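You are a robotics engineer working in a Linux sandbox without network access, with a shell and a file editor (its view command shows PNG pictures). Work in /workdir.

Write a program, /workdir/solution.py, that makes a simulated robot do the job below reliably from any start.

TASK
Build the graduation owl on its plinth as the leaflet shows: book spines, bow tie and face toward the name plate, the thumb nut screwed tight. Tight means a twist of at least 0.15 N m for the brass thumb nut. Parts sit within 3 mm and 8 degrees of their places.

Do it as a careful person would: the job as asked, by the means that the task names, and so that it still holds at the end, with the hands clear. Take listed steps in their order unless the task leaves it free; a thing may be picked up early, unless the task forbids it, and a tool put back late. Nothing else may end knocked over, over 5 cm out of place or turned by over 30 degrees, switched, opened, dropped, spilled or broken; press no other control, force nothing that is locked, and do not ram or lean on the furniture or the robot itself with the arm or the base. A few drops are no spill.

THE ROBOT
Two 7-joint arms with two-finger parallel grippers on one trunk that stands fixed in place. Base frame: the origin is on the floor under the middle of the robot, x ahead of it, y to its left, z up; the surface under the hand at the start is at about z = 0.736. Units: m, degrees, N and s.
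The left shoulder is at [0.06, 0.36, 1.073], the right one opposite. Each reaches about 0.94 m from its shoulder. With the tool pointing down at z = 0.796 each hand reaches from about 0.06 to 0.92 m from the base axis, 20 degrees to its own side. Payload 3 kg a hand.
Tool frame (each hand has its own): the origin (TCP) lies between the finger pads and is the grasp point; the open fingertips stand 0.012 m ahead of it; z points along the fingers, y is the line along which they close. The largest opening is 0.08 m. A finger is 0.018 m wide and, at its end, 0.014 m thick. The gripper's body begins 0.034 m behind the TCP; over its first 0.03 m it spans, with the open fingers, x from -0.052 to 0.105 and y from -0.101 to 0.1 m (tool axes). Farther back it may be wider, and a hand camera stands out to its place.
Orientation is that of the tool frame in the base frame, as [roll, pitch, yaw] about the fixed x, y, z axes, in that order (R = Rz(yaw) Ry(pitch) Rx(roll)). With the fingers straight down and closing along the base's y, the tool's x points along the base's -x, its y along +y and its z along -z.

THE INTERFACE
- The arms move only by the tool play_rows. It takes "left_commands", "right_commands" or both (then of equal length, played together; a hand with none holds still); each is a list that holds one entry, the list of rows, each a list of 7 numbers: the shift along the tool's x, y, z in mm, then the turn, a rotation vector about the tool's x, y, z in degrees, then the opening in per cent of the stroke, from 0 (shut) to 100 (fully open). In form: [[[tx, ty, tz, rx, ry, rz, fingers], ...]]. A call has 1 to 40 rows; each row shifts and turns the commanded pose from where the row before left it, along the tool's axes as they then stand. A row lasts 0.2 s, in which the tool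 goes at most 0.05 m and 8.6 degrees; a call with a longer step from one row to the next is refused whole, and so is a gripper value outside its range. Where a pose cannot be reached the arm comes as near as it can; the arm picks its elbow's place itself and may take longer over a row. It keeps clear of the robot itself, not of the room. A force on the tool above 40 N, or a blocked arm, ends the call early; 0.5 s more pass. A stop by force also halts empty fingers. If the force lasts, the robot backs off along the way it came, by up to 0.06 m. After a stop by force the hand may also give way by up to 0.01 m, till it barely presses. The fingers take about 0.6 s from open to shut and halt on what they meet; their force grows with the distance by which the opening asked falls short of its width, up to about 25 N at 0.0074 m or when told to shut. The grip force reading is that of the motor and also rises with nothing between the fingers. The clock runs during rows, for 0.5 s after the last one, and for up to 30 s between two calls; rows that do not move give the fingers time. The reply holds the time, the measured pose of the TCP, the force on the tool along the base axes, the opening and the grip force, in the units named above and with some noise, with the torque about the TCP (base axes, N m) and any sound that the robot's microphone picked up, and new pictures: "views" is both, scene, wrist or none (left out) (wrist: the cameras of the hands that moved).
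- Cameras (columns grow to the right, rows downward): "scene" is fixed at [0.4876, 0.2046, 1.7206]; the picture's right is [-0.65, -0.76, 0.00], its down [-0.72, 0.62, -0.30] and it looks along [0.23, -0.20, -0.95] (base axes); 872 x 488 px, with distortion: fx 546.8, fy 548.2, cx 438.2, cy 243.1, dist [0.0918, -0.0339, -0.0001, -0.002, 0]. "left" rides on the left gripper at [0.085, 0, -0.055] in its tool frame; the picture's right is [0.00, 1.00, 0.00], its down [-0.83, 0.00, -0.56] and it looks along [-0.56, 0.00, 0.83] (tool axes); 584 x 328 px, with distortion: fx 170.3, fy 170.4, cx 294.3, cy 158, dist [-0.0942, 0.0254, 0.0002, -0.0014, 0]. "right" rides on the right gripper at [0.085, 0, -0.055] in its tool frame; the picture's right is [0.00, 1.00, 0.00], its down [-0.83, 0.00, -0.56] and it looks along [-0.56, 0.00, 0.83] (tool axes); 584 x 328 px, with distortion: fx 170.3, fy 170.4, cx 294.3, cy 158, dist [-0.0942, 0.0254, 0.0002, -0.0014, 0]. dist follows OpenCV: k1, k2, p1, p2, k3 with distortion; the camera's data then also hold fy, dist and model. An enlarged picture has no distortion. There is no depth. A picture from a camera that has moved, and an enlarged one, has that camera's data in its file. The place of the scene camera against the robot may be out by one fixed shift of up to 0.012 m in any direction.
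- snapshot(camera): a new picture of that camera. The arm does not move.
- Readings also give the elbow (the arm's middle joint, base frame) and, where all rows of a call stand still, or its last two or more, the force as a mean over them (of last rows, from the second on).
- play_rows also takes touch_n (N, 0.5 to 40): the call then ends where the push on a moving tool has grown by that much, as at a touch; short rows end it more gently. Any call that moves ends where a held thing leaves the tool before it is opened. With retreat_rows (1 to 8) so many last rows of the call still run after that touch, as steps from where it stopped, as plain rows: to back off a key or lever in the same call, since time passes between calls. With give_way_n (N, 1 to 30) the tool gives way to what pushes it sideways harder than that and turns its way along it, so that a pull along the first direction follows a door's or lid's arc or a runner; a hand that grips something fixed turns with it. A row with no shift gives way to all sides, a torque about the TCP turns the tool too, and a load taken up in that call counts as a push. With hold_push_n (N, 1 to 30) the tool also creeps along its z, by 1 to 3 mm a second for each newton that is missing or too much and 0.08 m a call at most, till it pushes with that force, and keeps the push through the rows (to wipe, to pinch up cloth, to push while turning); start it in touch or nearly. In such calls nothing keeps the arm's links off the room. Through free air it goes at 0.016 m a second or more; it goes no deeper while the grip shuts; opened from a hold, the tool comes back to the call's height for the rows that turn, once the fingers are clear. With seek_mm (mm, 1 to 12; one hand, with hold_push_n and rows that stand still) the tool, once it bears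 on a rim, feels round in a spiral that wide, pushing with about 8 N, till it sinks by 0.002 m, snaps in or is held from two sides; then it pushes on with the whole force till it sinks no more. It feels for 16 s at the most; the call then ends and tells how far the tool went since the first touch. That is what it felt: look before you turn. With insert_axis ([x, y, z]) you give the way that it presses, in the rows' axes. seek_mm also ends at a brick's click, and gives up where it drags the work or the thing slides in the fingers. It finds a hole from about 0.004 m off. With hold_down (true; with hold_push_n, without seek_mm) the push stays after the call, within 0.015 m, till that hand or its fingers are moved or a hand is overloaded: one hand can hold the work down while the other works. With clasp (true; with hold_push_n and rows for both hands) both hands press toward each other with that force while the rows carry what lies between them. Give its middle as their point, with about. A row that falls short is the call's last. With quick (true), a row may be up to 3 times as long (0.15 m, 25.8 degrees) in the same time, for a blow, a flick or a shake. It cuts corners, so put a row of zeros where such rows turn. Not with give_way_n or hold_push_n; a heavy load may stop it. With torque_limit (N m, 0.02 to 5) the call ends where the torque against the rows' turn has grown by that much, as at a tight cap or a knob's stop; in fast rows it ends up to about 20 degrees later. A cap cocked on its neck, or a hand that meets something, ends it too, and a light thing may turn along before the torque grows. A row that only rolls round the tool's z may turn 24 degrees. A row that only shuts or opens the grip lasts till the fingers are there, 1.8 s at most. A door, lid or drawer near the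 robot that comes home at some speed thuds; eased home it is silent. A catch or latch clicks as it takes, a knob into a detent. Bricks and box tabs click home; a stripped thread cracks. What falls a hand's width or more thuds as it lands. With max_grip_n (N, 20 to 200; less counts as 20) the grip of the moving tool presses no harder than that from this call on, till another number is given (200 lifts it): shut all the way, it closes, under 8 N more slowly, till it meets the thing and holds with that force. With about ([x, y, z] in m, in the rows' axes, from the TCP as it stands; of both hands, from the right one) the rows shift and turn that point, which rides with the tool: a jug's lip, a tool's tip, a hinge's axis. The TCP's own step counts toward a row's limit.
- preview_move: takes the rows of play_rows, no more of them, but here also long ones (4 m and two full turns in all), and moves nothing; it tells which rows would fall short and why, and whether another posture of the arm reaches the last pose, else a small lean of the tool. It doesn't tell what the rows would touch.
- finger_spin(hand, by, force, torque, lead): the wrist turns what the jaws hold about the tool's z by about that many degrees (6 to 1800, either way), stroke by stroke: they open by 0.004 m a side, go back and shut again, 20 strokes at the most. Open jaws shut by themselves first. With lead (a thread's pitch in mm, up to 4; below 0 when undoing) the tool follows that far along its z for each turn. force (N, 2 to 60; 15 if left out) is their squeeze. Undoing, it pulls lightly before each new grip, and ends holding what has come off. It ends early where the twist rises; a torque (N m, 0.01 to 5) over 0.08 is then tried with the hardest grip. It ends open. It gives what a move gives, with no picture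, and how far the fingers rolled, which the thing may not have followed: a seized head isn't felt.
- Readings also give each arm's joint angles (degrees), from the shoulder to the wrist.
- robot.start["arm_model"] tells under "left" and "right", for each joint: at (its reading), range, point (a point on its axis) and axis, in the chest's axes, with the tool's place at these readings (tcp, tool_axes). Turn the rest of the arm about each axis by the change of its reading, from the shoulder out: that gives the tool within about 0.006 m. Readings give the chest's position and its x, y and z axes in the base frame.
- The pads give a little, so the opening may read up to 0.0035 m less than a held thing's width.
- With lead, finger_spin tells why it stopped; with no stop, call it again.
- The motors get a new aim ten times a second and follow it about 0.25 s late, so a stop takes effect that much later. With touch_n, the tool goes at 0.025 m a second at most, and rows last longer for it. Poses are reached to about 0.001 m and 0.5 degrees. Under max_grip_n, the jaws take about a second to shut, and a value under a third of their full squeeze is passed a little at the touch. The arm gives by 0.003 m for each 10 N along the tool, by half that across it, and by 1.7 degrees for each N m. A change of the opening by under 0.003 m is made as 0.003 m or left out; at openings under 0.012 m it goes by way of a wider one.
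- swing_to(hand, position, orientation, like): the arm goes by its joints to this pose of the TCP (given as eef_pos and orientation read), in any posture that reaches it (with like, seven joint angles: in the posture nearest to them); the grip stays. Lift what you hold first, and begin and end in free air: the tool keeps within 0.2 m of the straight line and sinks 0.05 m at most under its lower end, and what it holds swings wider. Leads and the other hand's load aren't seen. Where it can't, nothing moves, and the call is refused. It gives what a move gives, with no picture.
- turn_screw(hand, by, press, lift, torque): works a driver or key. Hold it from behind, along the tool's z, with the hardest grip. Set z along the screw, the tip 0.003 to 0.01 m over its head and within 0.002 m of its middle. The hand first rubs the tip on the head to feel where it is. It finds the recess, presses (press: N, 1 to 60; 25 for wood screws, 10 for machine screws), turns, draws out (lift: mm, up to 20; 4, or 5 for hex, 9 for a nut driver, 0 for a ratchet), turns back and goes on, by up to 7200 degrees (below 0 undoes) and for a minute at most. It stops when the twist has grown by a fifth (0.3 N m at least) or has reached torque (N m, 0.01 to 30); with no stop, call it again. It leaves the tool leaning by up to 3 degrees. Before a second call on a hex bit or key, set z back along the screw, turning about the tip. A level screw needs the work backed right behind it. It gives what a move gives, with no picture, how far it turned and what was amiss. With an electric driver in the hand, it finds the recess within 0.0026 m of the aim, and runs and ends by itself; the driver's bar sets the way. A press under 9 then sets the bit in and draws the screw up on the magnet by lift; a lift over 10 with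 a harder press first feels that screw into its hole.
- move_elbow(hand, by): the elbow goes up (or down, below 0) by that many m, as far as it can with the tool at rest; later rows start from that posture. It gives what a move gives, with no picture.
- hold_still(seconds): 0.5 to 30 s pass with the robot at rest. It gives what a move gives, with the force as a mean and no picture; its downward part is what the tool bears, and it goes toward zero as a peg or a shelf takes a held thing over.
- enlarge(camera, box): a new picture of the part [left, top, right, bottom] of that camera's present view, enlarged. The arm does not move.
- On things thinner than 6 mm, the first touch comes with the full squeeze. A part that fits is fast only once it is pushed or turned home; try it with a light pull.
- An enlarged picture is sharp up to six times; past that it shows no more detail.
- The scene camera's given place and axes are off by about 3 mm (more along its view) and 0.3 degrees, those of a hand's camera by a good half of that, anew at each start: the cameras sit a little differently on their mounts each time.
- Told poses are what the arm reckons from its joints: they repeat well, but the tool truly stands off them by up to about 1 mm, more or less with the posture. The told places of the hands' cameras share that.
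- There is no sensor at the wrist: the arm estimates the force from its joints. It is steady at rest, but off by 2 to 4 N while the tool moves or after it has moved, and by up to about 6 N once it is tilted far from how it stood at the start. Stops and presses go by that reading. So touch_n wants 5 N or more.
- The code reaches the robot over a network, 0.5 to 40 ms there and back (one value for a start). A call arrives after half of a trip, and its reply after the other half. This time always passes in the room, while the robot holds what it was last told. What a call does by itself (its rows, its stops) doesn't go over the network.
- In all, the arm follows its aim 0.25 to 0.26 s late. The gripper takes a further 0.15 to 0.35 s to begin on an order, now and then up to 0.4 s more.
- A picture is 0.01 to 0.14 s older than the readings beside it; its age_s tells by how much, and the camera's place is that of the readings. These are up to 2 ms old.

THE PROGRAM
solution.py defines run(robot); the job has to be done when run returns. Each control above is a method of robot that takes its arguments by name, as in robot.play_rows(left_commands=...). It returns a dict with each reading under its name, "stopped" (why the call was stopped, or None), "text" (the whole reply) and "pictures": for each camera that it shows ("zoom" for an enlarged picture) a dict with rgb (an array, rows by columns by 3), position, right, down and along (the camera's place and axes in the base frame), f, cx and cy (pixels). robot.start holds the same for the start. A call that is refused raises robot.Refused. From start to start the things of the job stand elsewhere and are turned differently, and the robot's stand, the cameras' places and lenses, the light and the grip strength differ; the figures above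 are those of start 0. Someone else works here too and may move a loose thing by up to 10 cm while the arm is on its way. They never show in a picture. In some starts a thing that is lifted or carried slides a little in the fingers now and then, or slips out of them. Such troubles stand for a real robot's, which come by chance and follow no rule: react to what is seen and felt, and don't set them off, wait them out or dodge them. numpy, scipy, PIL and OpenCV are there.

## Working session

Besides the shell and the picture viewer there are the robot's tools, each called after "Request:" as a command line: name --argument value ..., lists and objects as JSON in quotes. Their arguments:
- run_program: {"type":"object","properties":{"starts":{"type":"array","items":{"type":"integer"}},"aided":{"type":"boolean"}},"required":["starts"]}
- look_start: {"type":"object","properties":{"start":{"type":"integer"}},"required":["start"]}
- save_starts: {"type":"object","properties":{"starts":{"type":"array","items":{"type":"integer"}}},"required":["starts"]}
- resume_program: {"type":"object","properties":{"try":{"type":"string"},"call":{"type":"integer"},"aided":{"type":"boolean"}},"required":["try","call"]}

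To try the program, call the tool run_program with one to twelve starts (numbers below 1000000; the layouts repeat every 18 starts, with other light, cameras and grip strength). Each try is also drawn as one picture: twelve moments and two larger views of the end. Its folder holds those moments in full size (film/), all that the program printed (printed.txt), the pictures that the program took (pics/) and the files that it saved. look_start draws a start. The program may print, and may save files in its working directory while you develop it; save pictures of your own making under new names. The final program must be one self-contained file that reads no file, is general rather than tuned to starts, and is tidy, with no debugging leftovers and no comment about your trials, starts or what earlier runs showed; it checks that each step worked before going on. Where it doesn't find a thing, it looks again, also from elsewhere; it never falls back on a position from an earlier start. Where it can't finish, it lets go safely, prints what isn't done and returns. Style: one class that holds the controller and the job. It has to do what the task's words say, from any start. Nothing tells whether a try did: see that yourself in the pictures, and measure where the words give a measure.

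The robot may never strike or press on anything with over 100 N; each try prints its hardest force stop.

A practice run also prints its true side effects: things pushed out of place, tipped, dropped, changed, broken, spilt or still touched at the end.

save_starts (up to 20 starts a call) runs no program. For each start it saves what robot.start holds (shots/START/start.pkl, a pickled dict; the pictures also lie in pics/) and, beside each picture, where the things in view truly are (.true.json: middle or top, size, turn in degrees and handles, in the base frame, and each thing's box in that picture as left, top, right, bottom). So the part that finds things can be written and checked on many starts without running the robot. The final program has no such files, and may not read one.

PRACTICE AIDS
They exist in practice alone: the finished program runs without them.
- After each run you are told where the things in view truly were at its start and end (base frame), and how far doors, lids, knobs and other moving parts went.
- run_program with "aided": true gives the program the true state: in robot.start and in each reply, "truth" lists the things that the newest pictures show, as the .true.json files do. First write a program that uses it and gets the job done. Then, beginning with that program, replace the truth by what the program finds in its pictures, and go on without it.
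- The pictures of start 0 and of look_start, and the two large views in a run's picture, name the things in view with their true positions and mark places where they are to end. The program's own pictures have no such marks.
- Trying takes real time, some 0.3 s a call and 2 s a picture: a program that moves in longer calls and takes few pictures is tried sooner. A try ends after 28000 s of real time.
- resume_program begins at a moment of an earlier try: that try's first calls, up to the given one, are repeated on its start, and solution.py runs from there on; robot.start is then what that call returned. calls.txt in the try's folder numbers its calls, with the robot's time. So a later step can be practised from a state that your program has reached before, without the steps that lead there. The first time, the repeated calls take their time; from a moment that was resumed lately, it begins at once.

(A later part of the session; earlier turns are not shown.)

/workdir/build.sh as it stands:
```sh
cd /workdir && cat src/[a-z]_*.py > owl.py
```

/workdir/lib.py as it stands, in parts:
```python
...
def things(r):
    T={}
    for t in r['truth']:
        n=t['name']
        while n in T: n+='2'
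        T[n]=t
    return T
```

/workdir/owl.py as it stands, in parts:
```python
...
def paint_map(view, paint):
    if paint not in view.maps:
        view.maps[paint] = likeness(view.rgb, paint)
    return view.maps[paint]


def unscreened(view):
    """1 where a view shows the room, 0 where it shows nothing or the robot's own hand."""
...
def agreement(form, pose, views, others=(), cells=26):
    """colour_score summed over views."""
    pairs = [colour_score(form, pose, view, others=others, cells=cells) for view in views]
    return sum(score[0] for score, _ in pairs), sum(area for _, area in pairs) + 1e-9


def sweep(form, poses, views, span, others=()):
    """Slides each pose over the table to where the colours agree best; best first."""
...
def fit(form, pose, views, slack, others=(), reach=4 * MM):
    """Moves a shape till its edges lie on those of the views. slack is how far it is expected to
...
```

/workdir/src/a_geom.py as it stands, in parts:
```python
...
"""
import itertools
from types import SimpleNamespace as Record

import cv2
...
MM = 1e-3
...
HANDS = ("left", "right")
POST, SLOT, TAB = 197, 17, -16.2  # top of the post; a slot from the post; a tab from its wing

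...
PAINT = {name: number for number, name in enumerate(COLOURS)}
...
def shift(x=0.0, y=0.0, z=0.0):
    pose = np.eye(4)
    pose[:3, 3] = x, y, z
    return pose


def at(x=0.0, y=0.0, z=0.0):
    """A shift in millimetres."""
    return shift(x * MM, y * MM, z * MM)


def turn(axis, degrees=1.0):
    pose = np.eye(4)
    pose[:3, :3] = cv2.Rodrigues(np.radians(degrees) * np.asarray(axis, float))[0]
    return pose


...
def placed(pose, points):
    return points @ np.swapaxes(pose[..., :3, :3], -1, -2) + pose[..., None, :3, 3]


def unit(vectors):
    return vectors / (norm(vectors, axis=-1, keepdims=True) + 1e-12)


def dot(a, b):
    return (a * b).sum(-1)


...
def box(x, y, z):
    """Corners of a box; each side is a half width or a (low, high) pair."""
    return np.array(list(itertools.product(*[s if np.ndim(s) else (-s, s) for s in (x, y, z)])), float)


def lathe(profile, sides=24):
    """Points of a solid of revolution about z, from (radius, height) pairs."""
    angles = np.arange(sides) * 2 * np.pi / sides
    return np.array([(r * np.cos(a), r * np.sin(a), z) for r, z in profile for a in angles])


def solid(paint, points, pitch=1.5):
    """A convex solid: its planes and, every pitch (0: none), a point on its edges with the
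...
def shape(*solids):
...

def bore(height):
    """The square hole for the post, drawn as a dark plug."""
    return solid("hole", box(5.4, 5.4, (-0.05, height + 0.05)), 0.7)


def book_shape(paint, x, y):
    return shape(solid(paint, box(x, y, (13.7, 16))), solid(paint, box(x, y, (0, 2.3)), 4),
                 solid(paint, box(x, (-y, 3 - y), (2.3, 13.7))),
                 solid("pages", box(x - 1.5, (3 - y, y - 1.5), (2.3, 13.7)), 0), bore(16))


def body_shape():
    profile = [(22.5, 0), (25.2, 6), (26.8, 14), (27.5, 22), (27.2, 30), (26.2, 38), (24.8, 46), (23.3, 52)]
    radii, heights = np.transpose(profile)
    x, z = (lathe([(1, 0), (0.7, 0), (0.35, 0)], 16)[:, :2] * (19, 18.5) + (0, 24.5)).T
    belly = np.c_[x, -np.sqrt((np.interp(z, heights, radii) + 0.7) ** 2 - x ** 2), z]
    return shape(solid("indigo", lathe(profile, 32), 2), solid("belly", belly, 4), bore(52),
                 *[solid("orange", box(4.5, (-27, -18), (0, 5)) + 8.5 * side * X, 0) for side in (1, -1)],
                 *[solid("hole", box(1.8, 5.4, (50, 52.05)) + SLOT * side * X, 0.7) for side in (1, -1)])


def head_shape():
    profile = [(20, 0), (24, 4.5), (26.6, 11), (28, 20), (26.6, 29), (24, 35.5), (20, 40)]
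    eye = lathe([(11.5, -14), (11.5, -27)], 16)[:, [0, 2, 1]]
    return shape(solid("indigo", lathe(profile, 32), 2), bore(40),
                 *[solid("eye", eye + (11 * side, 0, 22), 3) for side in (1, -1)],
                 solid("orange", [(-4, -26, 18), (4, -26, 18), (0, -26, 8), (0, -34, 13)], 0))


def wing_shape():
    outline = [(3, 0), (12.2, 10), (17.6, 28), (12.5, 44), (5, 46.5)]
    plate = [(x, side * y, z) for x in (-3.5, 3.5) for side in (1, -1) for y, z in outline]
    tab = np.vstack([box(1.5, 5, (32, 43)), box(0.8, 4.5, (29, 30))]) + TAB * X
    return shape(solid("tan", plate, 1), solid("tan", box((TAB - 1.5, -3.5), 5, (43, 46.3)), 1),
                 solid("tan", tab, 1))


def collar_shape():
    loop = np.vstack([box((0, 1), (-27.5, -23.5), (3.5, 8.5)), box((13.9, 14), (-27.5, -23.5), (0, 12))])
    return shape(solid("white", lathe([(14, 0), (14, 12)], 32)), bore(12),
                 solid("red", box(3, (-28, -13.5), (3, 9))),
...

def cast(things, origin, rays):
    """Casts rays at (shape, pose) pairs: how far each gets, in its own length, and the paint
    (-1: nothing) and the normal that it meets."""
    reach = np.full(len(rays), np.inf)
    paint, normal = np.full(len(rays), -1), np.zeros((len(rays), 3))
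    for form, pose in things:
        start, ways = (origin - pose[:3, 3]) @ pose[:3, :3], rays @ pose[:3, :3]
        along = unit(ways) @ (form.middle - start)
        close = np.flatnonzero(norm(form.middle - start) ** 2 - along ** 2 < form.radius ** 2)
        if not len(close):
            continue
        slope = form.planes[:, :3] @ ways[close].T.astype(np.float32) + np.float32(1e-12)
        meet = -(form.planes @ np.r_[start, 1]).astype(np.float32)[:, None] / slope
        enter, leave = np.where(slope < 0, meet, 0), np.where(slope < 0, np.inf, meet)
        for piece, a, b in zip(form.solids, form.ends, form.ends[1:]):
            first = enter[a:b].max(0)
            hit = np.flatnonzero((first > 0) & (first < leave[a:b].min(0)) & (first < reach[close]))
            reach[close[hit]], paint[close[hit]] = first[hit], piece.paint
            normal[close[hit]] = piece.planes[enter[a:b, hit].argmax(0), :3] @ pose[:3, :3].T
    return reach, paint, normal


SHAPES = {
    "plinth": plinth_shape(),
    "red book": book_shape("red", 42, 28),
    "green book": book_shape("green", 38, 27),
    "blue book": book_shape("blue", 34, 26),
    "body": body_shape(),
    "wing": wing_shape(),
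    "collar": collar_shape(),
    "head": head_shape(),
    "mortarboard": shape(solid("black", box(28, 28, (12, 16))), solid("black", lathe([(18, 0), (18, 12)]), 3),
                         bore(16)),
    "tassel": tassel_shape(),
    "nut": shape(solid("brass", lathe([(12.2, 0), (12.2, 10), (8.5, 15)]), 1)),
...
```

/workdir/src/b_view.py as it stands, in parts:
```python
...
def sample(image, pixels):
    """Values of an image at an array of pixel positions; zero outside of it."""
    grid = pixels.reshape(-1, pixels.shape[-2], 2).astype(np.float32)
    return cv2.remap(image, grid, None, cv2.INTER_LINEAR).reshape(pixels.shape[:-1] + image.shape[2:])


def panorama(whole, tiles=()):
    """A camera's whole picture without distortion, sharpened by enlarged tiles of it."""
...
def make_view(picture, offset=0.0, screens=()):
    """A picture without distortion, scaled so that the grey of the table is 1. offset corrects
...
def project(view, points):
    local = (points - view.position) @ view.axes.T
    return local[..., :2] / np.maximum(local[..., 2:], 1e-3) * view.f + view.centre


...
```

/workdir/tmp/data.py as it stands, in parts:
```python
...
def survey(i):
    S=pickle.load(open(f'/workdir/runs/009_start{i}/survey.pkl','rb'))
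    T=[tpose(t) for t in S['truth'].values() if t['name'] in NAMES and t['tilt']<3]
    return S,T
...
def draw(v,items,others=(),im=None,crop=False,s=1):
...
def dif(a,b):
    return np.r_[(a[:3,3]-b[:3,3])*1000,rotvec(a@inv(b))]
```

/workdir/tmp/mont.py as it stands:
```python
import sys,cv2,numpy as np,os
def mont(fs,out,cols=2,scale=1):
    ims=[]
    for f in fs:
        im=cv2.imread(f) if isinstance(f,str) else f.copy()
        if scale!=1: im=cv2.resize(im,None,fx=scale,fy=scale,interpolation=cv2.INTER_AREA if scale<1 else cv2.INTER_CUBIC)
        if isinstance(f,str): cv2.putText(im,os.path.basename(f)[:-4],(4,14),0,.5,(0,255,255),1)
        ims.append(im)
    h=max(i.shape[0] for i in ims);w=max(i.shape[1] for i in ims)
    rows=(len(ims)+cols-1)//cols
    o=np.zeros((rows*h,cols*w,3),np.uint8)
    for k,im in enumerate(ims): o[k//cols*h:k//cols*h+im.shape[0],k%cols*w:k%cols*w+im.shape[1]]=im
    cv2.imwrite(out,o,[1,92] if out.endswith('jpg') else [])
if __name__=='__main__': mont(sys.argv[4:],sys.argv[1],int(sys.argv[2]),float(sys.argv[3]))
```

View /workdir/tmp/a.jpg

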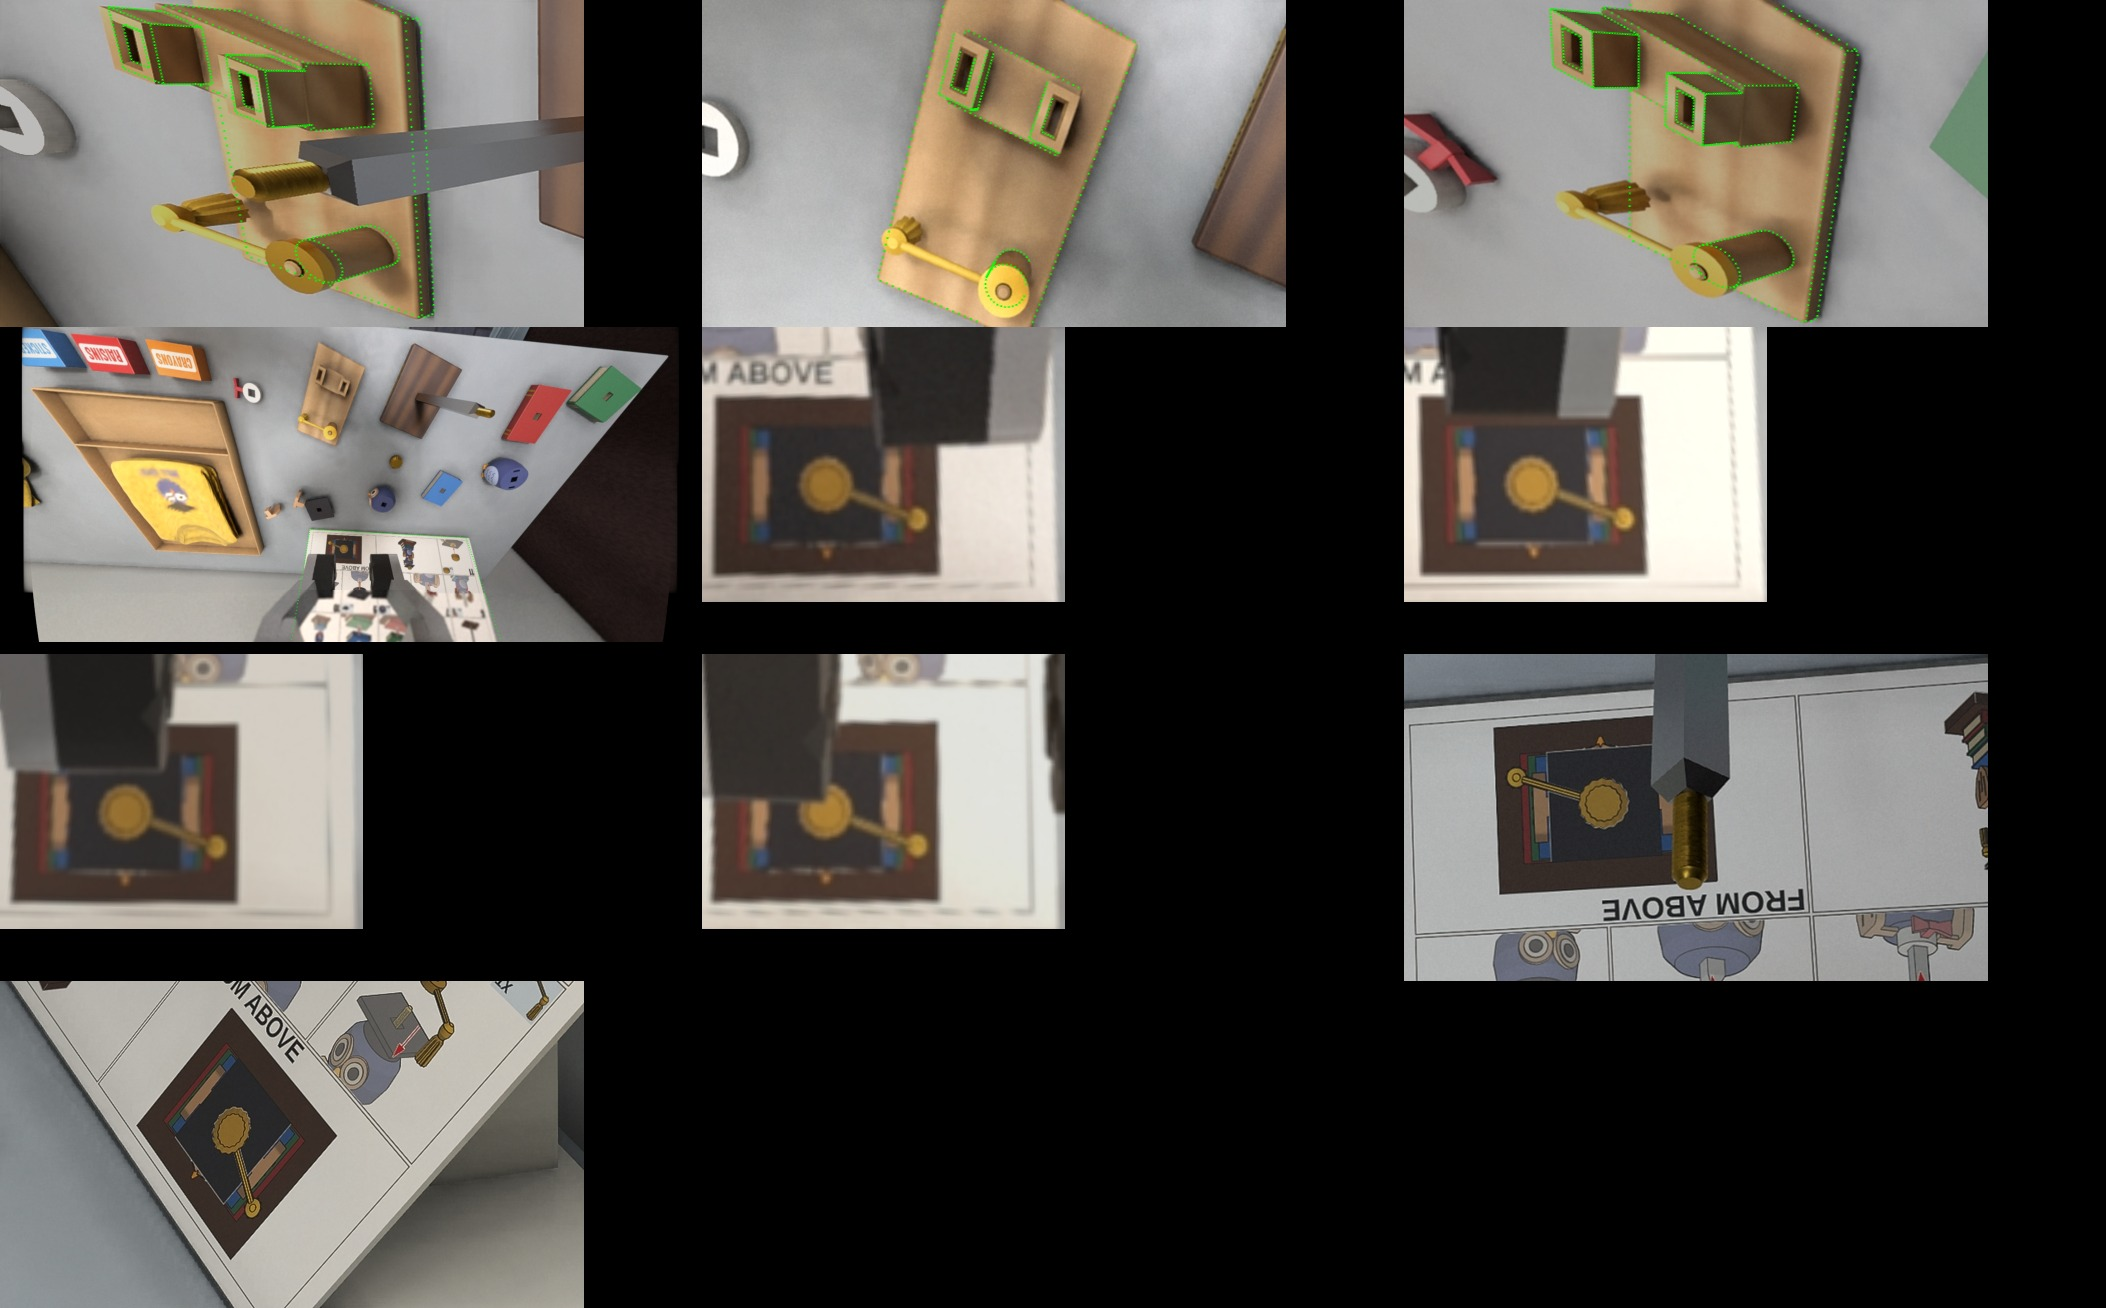

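```bash
cd /workdir/src && python - <<'E'
s=open('a_geom.py').read()
a=s.index('def bore(');b=s.index('def cast(');c=s.index('SHAPES = {')
new='''def bore(height):
    """The square hole for the post, drawn as a plug."""
    return solid("hole", box(5.33, 5.33, (-0.05, height + 0.05)), 0.7)


def book_shape(paint, x, y):
    return shape(solid(paint, box(x, y, (14, 16))), solid(paint, box(x, y, (0, 2)), 4),
                 solid(paint, box(x, (-y, 2.7 - y), (2, 14))),
                 solid("pages", box(x - 1.5, (2.7 - y, y - 1.5), (2, 14)), 0), bore(16))


def body_shape():
    profile = [(20.5, 0), (24.9, 7), (26.8, 16), (27.5, 26), (26.3, 40), (23.1, 52)]
    radii, heights = np.transpose(profile)
    x, z = (lathe([(1, 0), (0.7, 0), (0.35, 0)], 16)[:, :2] * (18.8, 21.6) + (0, 26)).T
    belly = np.c_[x, -np.sqrt((np.interp(z, heights, radii) + 0.7) ** 2 - x ** 2), z]
    return shape(solid("indigo", lathe(profile, 32), 2), solid("belly", belly, 4), bore(52),
                 *[solid("orange", box(4.5, (-27, -18), (0, 5)) + 8.5 * side * X, 0) for side in (1, -1)],
                 *[solid("hole", box(1.8, 5.3, (50, 52.05)) + SLOT * side * X, 0.7) for side in (1, -1)])


def head_shape():
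    profile = [(19, 0), (25.2, 6), (27.4, 14), (27.5, 24), (26, 33), (20.1, 40)]
    eye = lathe([(11.5, -21), (11.5, -28.3)], 16)[:, [0, 2, 1]] + 22 * Z
    return shape(solid("indigo", lathe(profile, 32), 2), bore(40),
                 *[solid("eye", placed(turn(Z, 24 * side), eye), 3) for side in (1, -1)],
                 solid("orange", [(-4, -26, 15), (4, -26, 15), (0, -26, 8), (0, -34, 12)], 0))


def wing_shape():
    half = np.array([(2.1, 0.2), (11.9, 10.4), (17.9, 29.4), (13.5, 44.6), (10.5, 46.5)])
    outline = np.vstack([half, half * (-1, 1)])
    bevel = (outline - (0, 23)) * (0.953, 0.964) + (0, 23)
    plate = [(side * x, y, z) for side in (1, -1) for x, edge in ((2.6, outline), (3.4, bevel)) for y, z in edge]
    tab = np.vstack([box(1.5, 5, (32.6, BRIDGE)), box(0.9, 4.4, (29.5, 29.5))]) + TAB * X
    return shape(solid("tan", plate, 1), solid("tan", box((TAB - 1.5, -3.4), 5, (BRIDGE, 46.3)), 0.7),
                 solid("tan", tab, 0.7))


def collar_shape():
    loop = np.vstack([box((2.9, 2.9), (-27.5, -23.7), (3.9, 8.1)), box((14, 14), (-27.5, -23.7), (0, 12))])
    return shape(solid("red", box(2.9, (-28.4, -13.3), (3.4, 8.6))), bore(12),
                 solid("white", lathe([(13.6, 0), (13.6, 12)], 32)),
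                 *[solid("red", loop * (side, 1, 1)) for side in (1, -1)])


def board_shape():
    return shape(solid("black", box(27.9, 27.9, (12, 16))), solid("black", lathe([(18.5, 0), (18.5, 12)]), 3),
                 bore(16))


def tassel_shape():
    return shape(solid("brass", lathe([(10.4, 0), (10.4, 6)]), 1),
                 solid("any", lathe([(3.5, -0.05), (3.5, 6.05)], 16), 1),
                 solid("yellow", lathe([(2, 10), (2, 43)], 12)[:, [2, 1, 0]] + 3 * Z),
                 solid("yellow", lathe([(3, -5), (5.1, 3), (1.5, 5.5)], 12) + 46.5 * X, 3),
                 solid("yellow", lathe([(5.1, -26), (5.5, -9), (3, -5)], 12) + 46.5 * X, 3))


def plinth_shape():
    return shape(solid("brown", box(54.7, 42.1, (0, 14)), 3), solid("plate", box(30, (-43, -42), (1.5, 12)), 0),
                 solid("any", box(5, 5, (14, 176)), 3),
                 solid("any", np.vstack([box(5, 5, (176, 176)), box(2.8, 2.8, (180, 180))]), 1),
                 solid("brass", lathe([(2.95, 180), (2.95, 195.6), (2, POST)], 16), 0.7))


def stand_shape():
    towers = [np.array((SLOT * side, -30, 0)) for side in (1, -1)]
    return shape(solid("wood", box(37.3, 64.6, (0, 8.5)), 3), solid("wood", box(22.5, (-41.8, -18.2), (8.5, 40)), 3),
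                 solid("wood", lathe([(8.9, 8.5), (8.9, 46)], 16) + (-20, 35, 0), 3),
                 *[solid("wood", box(5.95, 9.4, (40, 58)) + tower, 1) for tower in towers],
                 *[solid("any", box(2.9, 6.3, (57, 58.05)) + tower, 1) for tower in towers])


def leaflet_shape():
    return shape(solid("paper", np.vstack([box(210, (0, 2), (0, 0)), box(210, (112, 114), (265, 265))]), 6))


@lru_cache(None)
def hand_shape(opening):
    """The gripper with its camera in the tool's axes, for an opening in millimetres."""
    y = opening / 2
    pad = box(9.5, (y, y + 14.5), (-6.5, 12))
    finger = np.vstack([box(10.5, (y + 8, y + 16), (-6, -6)), box(10.5, (y + 12, y + 26), (-34, -22))])
    pieces = [piece * (1, side, 1) for piece in (pad, finger) for side in (1, -1)] + [
        np.vstack([box(18, 102, (-34, -34)), box(29, 106, (-111, -100))]), box((-52, -28), 17, (-82, -46)),
        [(x, s, -z) for x, z in ((75, 63), (96, 51.5), (111, 70), (91, 83)) for s in (-14, 14)],
        np.vstack([box((25, 25), 6, (-104, -91)), box((80, 80), 6, (-82, -71))]),
        lathe([(46, -111), (46, -250)], 12), box(22, (-95, -40), (-150, -112))]
    return shape(*[solid("any", piece, 0) for piece in pieces])


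def pad_shape(opening):
    """The faces of the two fingertips that the hand's camera sees, by which it is calibrated."""
    y = opening / 2
    form = shape(*[solid(paint, box((0, 9.8), (y + a, y + b), (-6.4, 9.1)) * (1, side, 1), 0.5)
                   for side in (1, -1) for paint, a, b in (("pad", 0, 9.3), ("steel", 9.3, 14.2))])
    x, across, z = form.rim[:, 0].T / MM
    form.rim = form.rim[(x > 9.7) & (abs(across) > y + 2) & (z > -5)]
    return form


def resting_poses(form):
    """The ways in which a shape can lie on a table at height zero, the upright one first."""
    matter = [s for s in form.solids if s.paint < PAINT["hole"]]
    centre = np.average([s.corners.mean(0) for s in matter], 0, [s.volume for s in matter])
    faces = ConvexHull(form.corners).equations
    height = -(faces @ np.r_[centre, 1])
    feet = centre + faces[:, :3] * height[:, None]
    stable = (feet @ faces[:, :3].T + faces[:, 3]).max(1) < 1e-6
    downs = [-Z]
    for down in faces[stable][np.argsort(height[stable]), :3]:
        if max(np.dot(downs, down)) < 0.9:
            downs.append(down)
    poses = [turn(unit(np.cross(down, -Z) + 1e-6 * Y), np.degrees(np.arccos(-down[2]))) for down in downs]
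    return [shift(z=-placed(pose, form.corners)[:, 2].min()) @ pose for pose in poses]


'''
s=s[:a]+new+s[b:c]+'''SHAPES = {
    "leaflet": leaflet_shape(), "plinth": plinth_shape(), "stand": stand_shape(),
    "red book": book_shape("red", 42, 27.9), "green book": book_shape("green", 38, 26.9),
    "blue book": book_shape("blue", 34, 25.9), "body": body_shape(), "head": head_shape(),
    "mortarboard": board_shape(), "tassel": tassel_shape(),
    "nut": shape(solid("brass", lathe([(12.45, 0), (12.45, 10.9), (8.95, 14.9)]), 1)),
    "collar": collar_shape(), "wing": wing_shape(),
}
SHAPES["second wing"] = SHAPES["wing"]
FIXTURES = ("leaflet", "plinth", "stand")
RESTS = {name: [np.eye(4)] if name in FIXTURES else resting_poses(form) for name, form in SHAPES.items()}
'''
s=s.replace("POST, SLOT, TAB = 197, 17, -16.2  # top of the post; a slot from the post; a tab from its wing","POST, SLOT = 197, 17  # height of the post; a wing's slot from the body's middle\nTAB, BRIDGE = -15.5, 43.6  # a wing's tab from its plate; height of the underside of its bridge")
s=s.replace("import itertools\n","import itertools\nfrom functools import lru_cache\n")
open('a_geom.py','w').write(s)
E
cat > d_find.py <<'E'


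def settle(name, pose, table):
    """The resting pose that a measured pose is close to, else that pose itself."""
    form = SHAPES[name]
    up = max((pose[:3, :3] @ rest[2, :3] for rest in RESTS[name]), key=lambda axis: axis[2])
    middle = placed(pose, form.middle[None])[0]
    flat = shift(*middle) @ turn(np.cross(up, Z), np.degrees(1)) @ shift(*-middle) @ pose
    over = placed(flat, form.corners)[:, 2].min() - table
    return shift(z=-over) @ flat if up[2] > 0.997 and abs(over) < 3 * MM else pose


def grade(form, pose, views, others, slack, reach=4 * MM):
    """Fits a pose and rates it by its edges and its colours: about 1 to 1.7 for the real thing."""
    pose, share = fit(form, pose, views, slack, others, reach)
    score, area = agreement(form, pose, views, others)
    return share + score / area, pose


def locate(name, guesses, views, others, span):
    """The best fit of a thing among rough guesses that may be off by span, and its grade."""
    form, tried = SHAPES[name], []
    slack = (8, 8, 3, 12, 12, 20) if "wing" in name else (8, 8, 1, 1, 1, 20)
    ranked = sweep(form, guesses, views, span, others)
    for score, pose in ranked:
        if len(tried) < 6 and score > max(ranked[0][0] - 0.25, -0.2):
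            tried.append(grade(form, pose, views, others, slack, max(5 * MM, form.radius / 16)))
    quality, pose = max(tried, key=lambda pair: pair[0], default=(-1, guesses[0]))
    if quality > 0.5 and name in LOOK_ALIKE:
        return grade(form, facing(name, pose, views, others)[0], views, others, slack)
    return quality, pose


def facing(name, pose, views, others):
    """Of the turns in which a thing looks much alike, the one that the views favour, and the
    area in square millimetres by which they do."""
    poses = [pose @ turn(Z, angle) for angle in range(0, 360, LOOK_ALIKE[name])]
    scores = [agreement(SHAPES[name], p, views, others, 70)[0] for p in poses]
    return poses[int(np.argmax(scores))], np.diff(sorted(scores))[-1] / MM ** 2


def ground_map(views, paint, height, stride=1):
    """For each view and each cell of the table, the likeness of a paint at that height, and
    whether the view shows the cell."""
    points = np.dstack([GRID[::stride, ::stride], np.full(GRID[::stride, ::stride].shape[:2], height)])
    pixels = [project(view, points) for view in views]
    return (np.array([sample(paint_map(view, paint), p) for view, p in zip(views, pixels)]),
            np.array([sample(unscreened(view), p) for view, p in zip(views, pixels)]))


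def consensus(views, paint, height, stride=1):
    like, seen = ground_map(views, paint, height, stride)
    return ((like * seen).sum(0) / np.maximum(seen.sum(0), min(2, len(views)))) ** 3


def table_height(views):
    """The height at which the views agree on the books, made exact by their edges."""
    books = [name for name in SHAPES if "book" in name]
    heights = np.arange(0.66, 0.84, 0.004)
    overlap = [sum(consensus(views, SHAPES[name].solids[0].paint, z, 2).sum() for name in books) for z in heights]
    rough, found = heights[np.argmax(overlap)] - 14 * MM, []
    for name in books:
        quality, pose = search(name, views, rough, {}, RESTS[name][:1])
        if quality > 0.5:
            quality, pose = grade(SHAPES[name], pose, views, (), (8, 8, 15, 0.2, 0.2, 5), 6 * MM)
            found += [pose[2, 3]] * bool(quality > FOUND)
    return float(np.median(found)) if found else None


def search(name, views, table, known, rests, clear=1.0):
    """Looks for a thing all over the table, away from the known things."""
    form = SHAPES[name]
    seed = form.solids[0]
    centre = seed.corners.mean(0)
    radius = norm((seed.corners - centre)[:, :2], axis=1).max() / CELL
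    like = consensus(views, seed.paint, table + min(placed(rest, centre[None])[0, 2] for rest in rests))
    for other, pose in known.items():
        like[relief([(SHAPES[other], pose)], below=table + 20 * MM) > 0] = 0
    y, x = np.ogrid[-40:41, -40:41]
    ring = (abs(np.hypot(x, y) - radius - 4) < 2).astype(np.float32)
    merit = (ndimage.gaussian_filter(like, 0.4 * radius) - cv2.filter2D(like, -1, ring / ring.sum())) \
        * cv2.filter2D(np.ones_like(like) * clear, -1, ring / ring.sum())
    peaks = np.argwhere((merit == ndimage.maximum_filter(merit, 15)) & (merit > 0.02))
    others = [(SHAPES[other], pose) for other, pose in known.items()]
    best = (-1, None)
    for i, j in sorted(peaks, key=lambda peak: -merit[tuple(peak)])[:5]:
        best = max(best, locate(name, turned_about(name, GRID[i, j], table, rests), views, others, 11 * MM),
                   key=lambda pair: pair[0])
        if best[0] > SURE:
            break
    return best


def turned_about(name, place, table, rests):
    """Poses of a thing in all its turns, with its main piece over a place on the table."""
    centre = SHAPES[name].solids[0].corners.mean(0)
    poses = [turn(Z, yaw) @ rest for rest in rests
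             for yaw in range(0, SYMMETRY.get(name, 360) if abs(rest[2, 2]) > 0.99 else 360, 15)]
    return [shift(*(place - placed(pose, centre[None])[0, :2]), table) @ pose for pose in poses]


def find_leaflet(views, table):
    """The leaflet, from the near edge of the paper that the views agree on."""
    paper = ndimage.uniform_filter(consensus(views, PAINT["paper"], table + 10 * MM), (9, 130))
    rise = paper - np.roll(paper, 9, axis=0)
    place = GRID[np.unravel_index(rise.argmax(), rise.shape)]
    guesses = [shift(*place, table) @ turn(Z, yaw) for yaw in range(-110, -69, 4)]
    rough = sweep(SHAPES["leaflet"], guesses, views, 60 * MM)[0][1]
    return locate("leaflet", [rough @ turn(Z, yaw) for yaw in (-4, -2, 0, 2, 4)], views, (), 20 * MM)


def relief(things, below=np.inf):
    """The height of (shape, pose) pairs over each cell of the table's grid; 0 where there is none."""
    heights = np.zeros(GRID.shape[:2], np.float32)
    pieces = [placed(pose, piece.corners) for form, pose in things for piece in form.solids]
    for corners in sorted(pieces, key=lambda c: c[:, 2].max()):
        if corners[:, 2].min() < below:
            cells = np.round((corners[:, 1::-1] - GRID[0, 0, ::-1]) / CELL * 16).astype(np.int32)
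            cv2.fillConvexPoly(heights, cv2.convexHull(cells), float(corners[:, 2].max()), shift=4)
    return heights
E
cat >> a_geom.py <<'E'
LOOK_ALIKE = {"plinth": 180, "red book": 180, "green book": 180, "blue book": 180, "body": 180, "head": 90}
SYMMETRY = {"mortarboard": 90, "nut": 15}
PEG = at(-20, 35, 46)  # the tassel's place on the stand

CELL = 2.5 * MM
GRID = np.dstack(np.mgrid[0.35:1.15:CELL, -0.65:0.8:CELL])
FOUND, SURE = 0.8, 1.25  # grades of a fit
E
cd /workdir && sh build.sh && cat >> tmp/data.py <<'E'
def calib(S):
    off={}
    for h in HANDS:
        out=[]
        for hh,tool,op,z in S['fingers']:
            if hh!=h: continue
            f=pad_shape(op*1000);v=make_view(z)
            best=max((fit(f,tool@at(0,dy,dz),[v],(3,3,3,.01,.01,.01),reach=3*MM) for dy in(-2,0,2) for dz in (-2,0,2)),key=lambda a:a[1])
            out.append(-(inv(tool)@best[0])[:3,3])
        off[h]=out[0]
    return off
def sviews(S):
    off=calib(S)
    return [make_view(panorama(full,tiles),tool[:3,:3]@off[h],[(shape(*hand_shape(round(op*1000)).solids[:5]),tool)]) for h,tool,op,full,tiles in S['views']]
E
cat > tmp/g1.py <<'E'
from data import *
print({n:[round(np.degrees(np.arccos(r[2,2]))) for r in R] for n,R in RESTS.items()})
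ims=[]
for i in range(6):
    S,T=survey(i);t0=time.time();V=sviews(S);t1=time.time();z=table_height(V);t2=time.time()
    print(i,'table',z and round((z-dict(T)['red book'][2,3])*1000,1),round(t1-t0,1),round(t2-t1,1));K={};out=[]
    like,seen=ground_map(V,PAINT['table'],z);clear=(like*seen).max(0)
    for n in SHAPES:
        t=time.time();oth=[(SHAPES[k],p) for k,p in K.items()]
        if n=='leaflet': q,p=find_leaflet(V,z)
        elif n=='tassel': q,p=locate(n,[K['stand']@PEG@turn(Z,a) for a in range(0,360,10)],V,oth,.003)
        else:
            q,p=search(n,V,z,K,RESTS[n][:1],clear)
            if q<1.0: q,p=max((q,p),search(n,V,z,K,RESTS[n],clear),key=lambda a:a[0])
        if p is None: out.append(n+' NONE');continue
        K[n]=p;c=[dif(p,P) for k,P in T if k==n.replace('second ','')]
        e=min(c,key=lambda d:norm(d[:3])) if c else np.zeros(6)
        out.append(f"{n[:7]} {q:.2f} {norm(e[:3]):.1f}/{e[5]:.0f} {time.time()-t:.0f}s"+(f" f{facing(n,p,V,oth)[1]:.0f}" if n in LOOK_ALIKE else ''))
    print('  ',' | '.join(out));ims.append(draw(V[2],[(SHAPES[k],p) for k,p in K.items()])[:480,100:1100])
mont(ims,'a.jpg',2,.9)
E
cd tmp && time python g1.py
```

```text
{'leaflet': [0], 'plinth': [0], 'stand': [0], 'red book': [0, 180, 90, 90, 90, 90], 'green book': [0, 180, 90, 90, 90, 90], 'blue book': [0, 180, 90, 90, 90, 90], 'body': [0, 90, 86, 86, 94, 94, 86, 86, 86, 86, 86, 86, 180], 'head': [0, 180, 44, 44, 89, 89, 44, 44, 136, 64, 64, 89, 89, 130, 130, 91, 91, 130, 130, 89, 89, 89, 75, 130, 130, 105], 'mortarboard': [0, 180], 'tassel': [0, 90, 90, 179, 145, 145, 27, 34], 'nut': [0, 180, 90, 90, 90, 90, 90, 90, 90, 90, 90], 'collar': [0, 180, 90, 90, 90, 90, 90], 'wing': [0, 90, 65, 77, 77, 72, 72, 106, 106, 180, 146, 146], 'second wing': [0, 90, 65, 77,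 77, 72, 72, 106, 106, 180, 146, 146]}
0 table -1.8 0.9 2.6
   leaflet 0.70 5.1/-0 0s | plinth 1.14 1.9/-0 1s f755 | stand 1.24 1.8/-0 2s | red boo 1.30 2.1/-0 0s f2225 | green b 1.09 1.9/-1 0s f382 | blue bo 1.13 1.8/0 1s f1457 | body 1.01 1.5/-1 1s f3620 | head 0.98 1.7/-8 10s f1724 | mortarb 1.08 2.3/90 1s | tassel 0.98 1.4/-0 0s | nut 1.00 11.1/-0 6s | collar 1.27 2.0/0 0s | wing 0.80 1.6/-2 11s | second  0.96 1.2/-1 11s
1 table -0.4 0.9 2.5
   leaflet 0.58 4.3/0 0s | plinth 1.33 2.1/0 1s f1109 | stand 1.18 1.1/0 2s | red boo 1.45 1.0/0 0s f718 | green b 1.23 1.8/0 0s f1102 | blue bo 1.07 1.7/-0 1s f454 | body 0.97 1.9/-1 8s f3110 | head 1.13 1.9/6 1s f861 | mortarb 1.31 1.6/90 0s | tassel 0.78 1.6/0 0s | nut 0.90 1.4/53 3s | collar 1.17 1.7/0 1s | wing 1.13 1.8/-0 2s | second  1.16 1.8/-1 2s
2 table 0.4 0.8 2.2
   leaflet 1.24 0.0/0 0s | plinth 1.33 1.6/-0 1s f1183 | stand 1.27 1.0/0 0s | red boo 1.32 1.1/0 0s f1934 | green b 1.07 3.0/0 0s f3682 | blue bo 1.32 1.1/0 0s f1275 | body 1.13 0.9/-0 1s f3024 | head 1.13 1.2/4 1s f797 | mortarb 1.05 2.3/-90 1s | tassel 0.91 1.4/-0 0s | nut 1.19 2.0/-68 0s | collar 1.31 0.9/-0 0s | wing 1.06 1.7/0 2s | second  0.98 2.8/1 11s
3 table 1.1 0.8 2.5
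   leaflet 1.04 6.2/0 0s | plinth 1.34 2.8/-0 1s f933 | stand 1.02 3.3/-0 1s | red boo 1.36 2.5/0 0s f2030 | green b 1.19 2.1/-0 0s f1906 | blue bo 1.16 2.2/-0 1s f1608 | body 1.12 2.4/0 1s f5770 | head 0.95 2.3/2 18s f1559 | mortarb 1.34 2.8/89 0s | tassel 0.70 2.6/-0 0s | nut 0.81 3.0/85 3s | collar 1.25 2.4/-1 0s | wing 0.51 445.1/-4 11s | second  0.48 3.6/-1 12s
4 table -2.0 1.0 2.5
   leaflet 0.79 577.9/-18 0s | plinth 1.32 1.6/-0 1s f1144 | stand 1.10 1.7/0 2s | red boo 1.49 2.0/1 0s f523 | green b 1.17 2.4/0 0s f2536 | blue bo 1.35 2.1/0 0s f1444 | body 1.05 3.0/1 1s f2564 | head 1.00 2.2/-8 1s f1604 | mortarb 1.32 2.7/90 0s | tassel 0.75 1.3/-0 0s | nut 0.99 1.7/-148 3s | collar 1.02 49.4/-180 2s | wing 0.95 1.4/-1 11s | second  1.21 1.4/-1 1s
5 table -0.8 0.9 2.7
   leaflet 0.65 0.0/0 0s | plinth 1.25 2.6/0 1s f1651 | stand 1.26 3.3/0 0s | red boo 1.27 3.3/0 0s f131 | green b 0.71 5.5/0 1s f1238 | blue bo 1.15 3.6/-0 1s f3068 | body 0.54 3.0/-1 6s f288 | head 0.74 3.7/7 10s f1919 | mortarb 1.26 3.1/-180 0s | tassel 0.83 2.3/-0 0s | nut 0.86 530.3/-167 7s | collar 0.90 51.1/0 7s | wing 1.13 2.0/0 2s | second  1.16 1.9/1 2s
real	3m37.650s
user	3m53.976s
sys	0m0.680s
```

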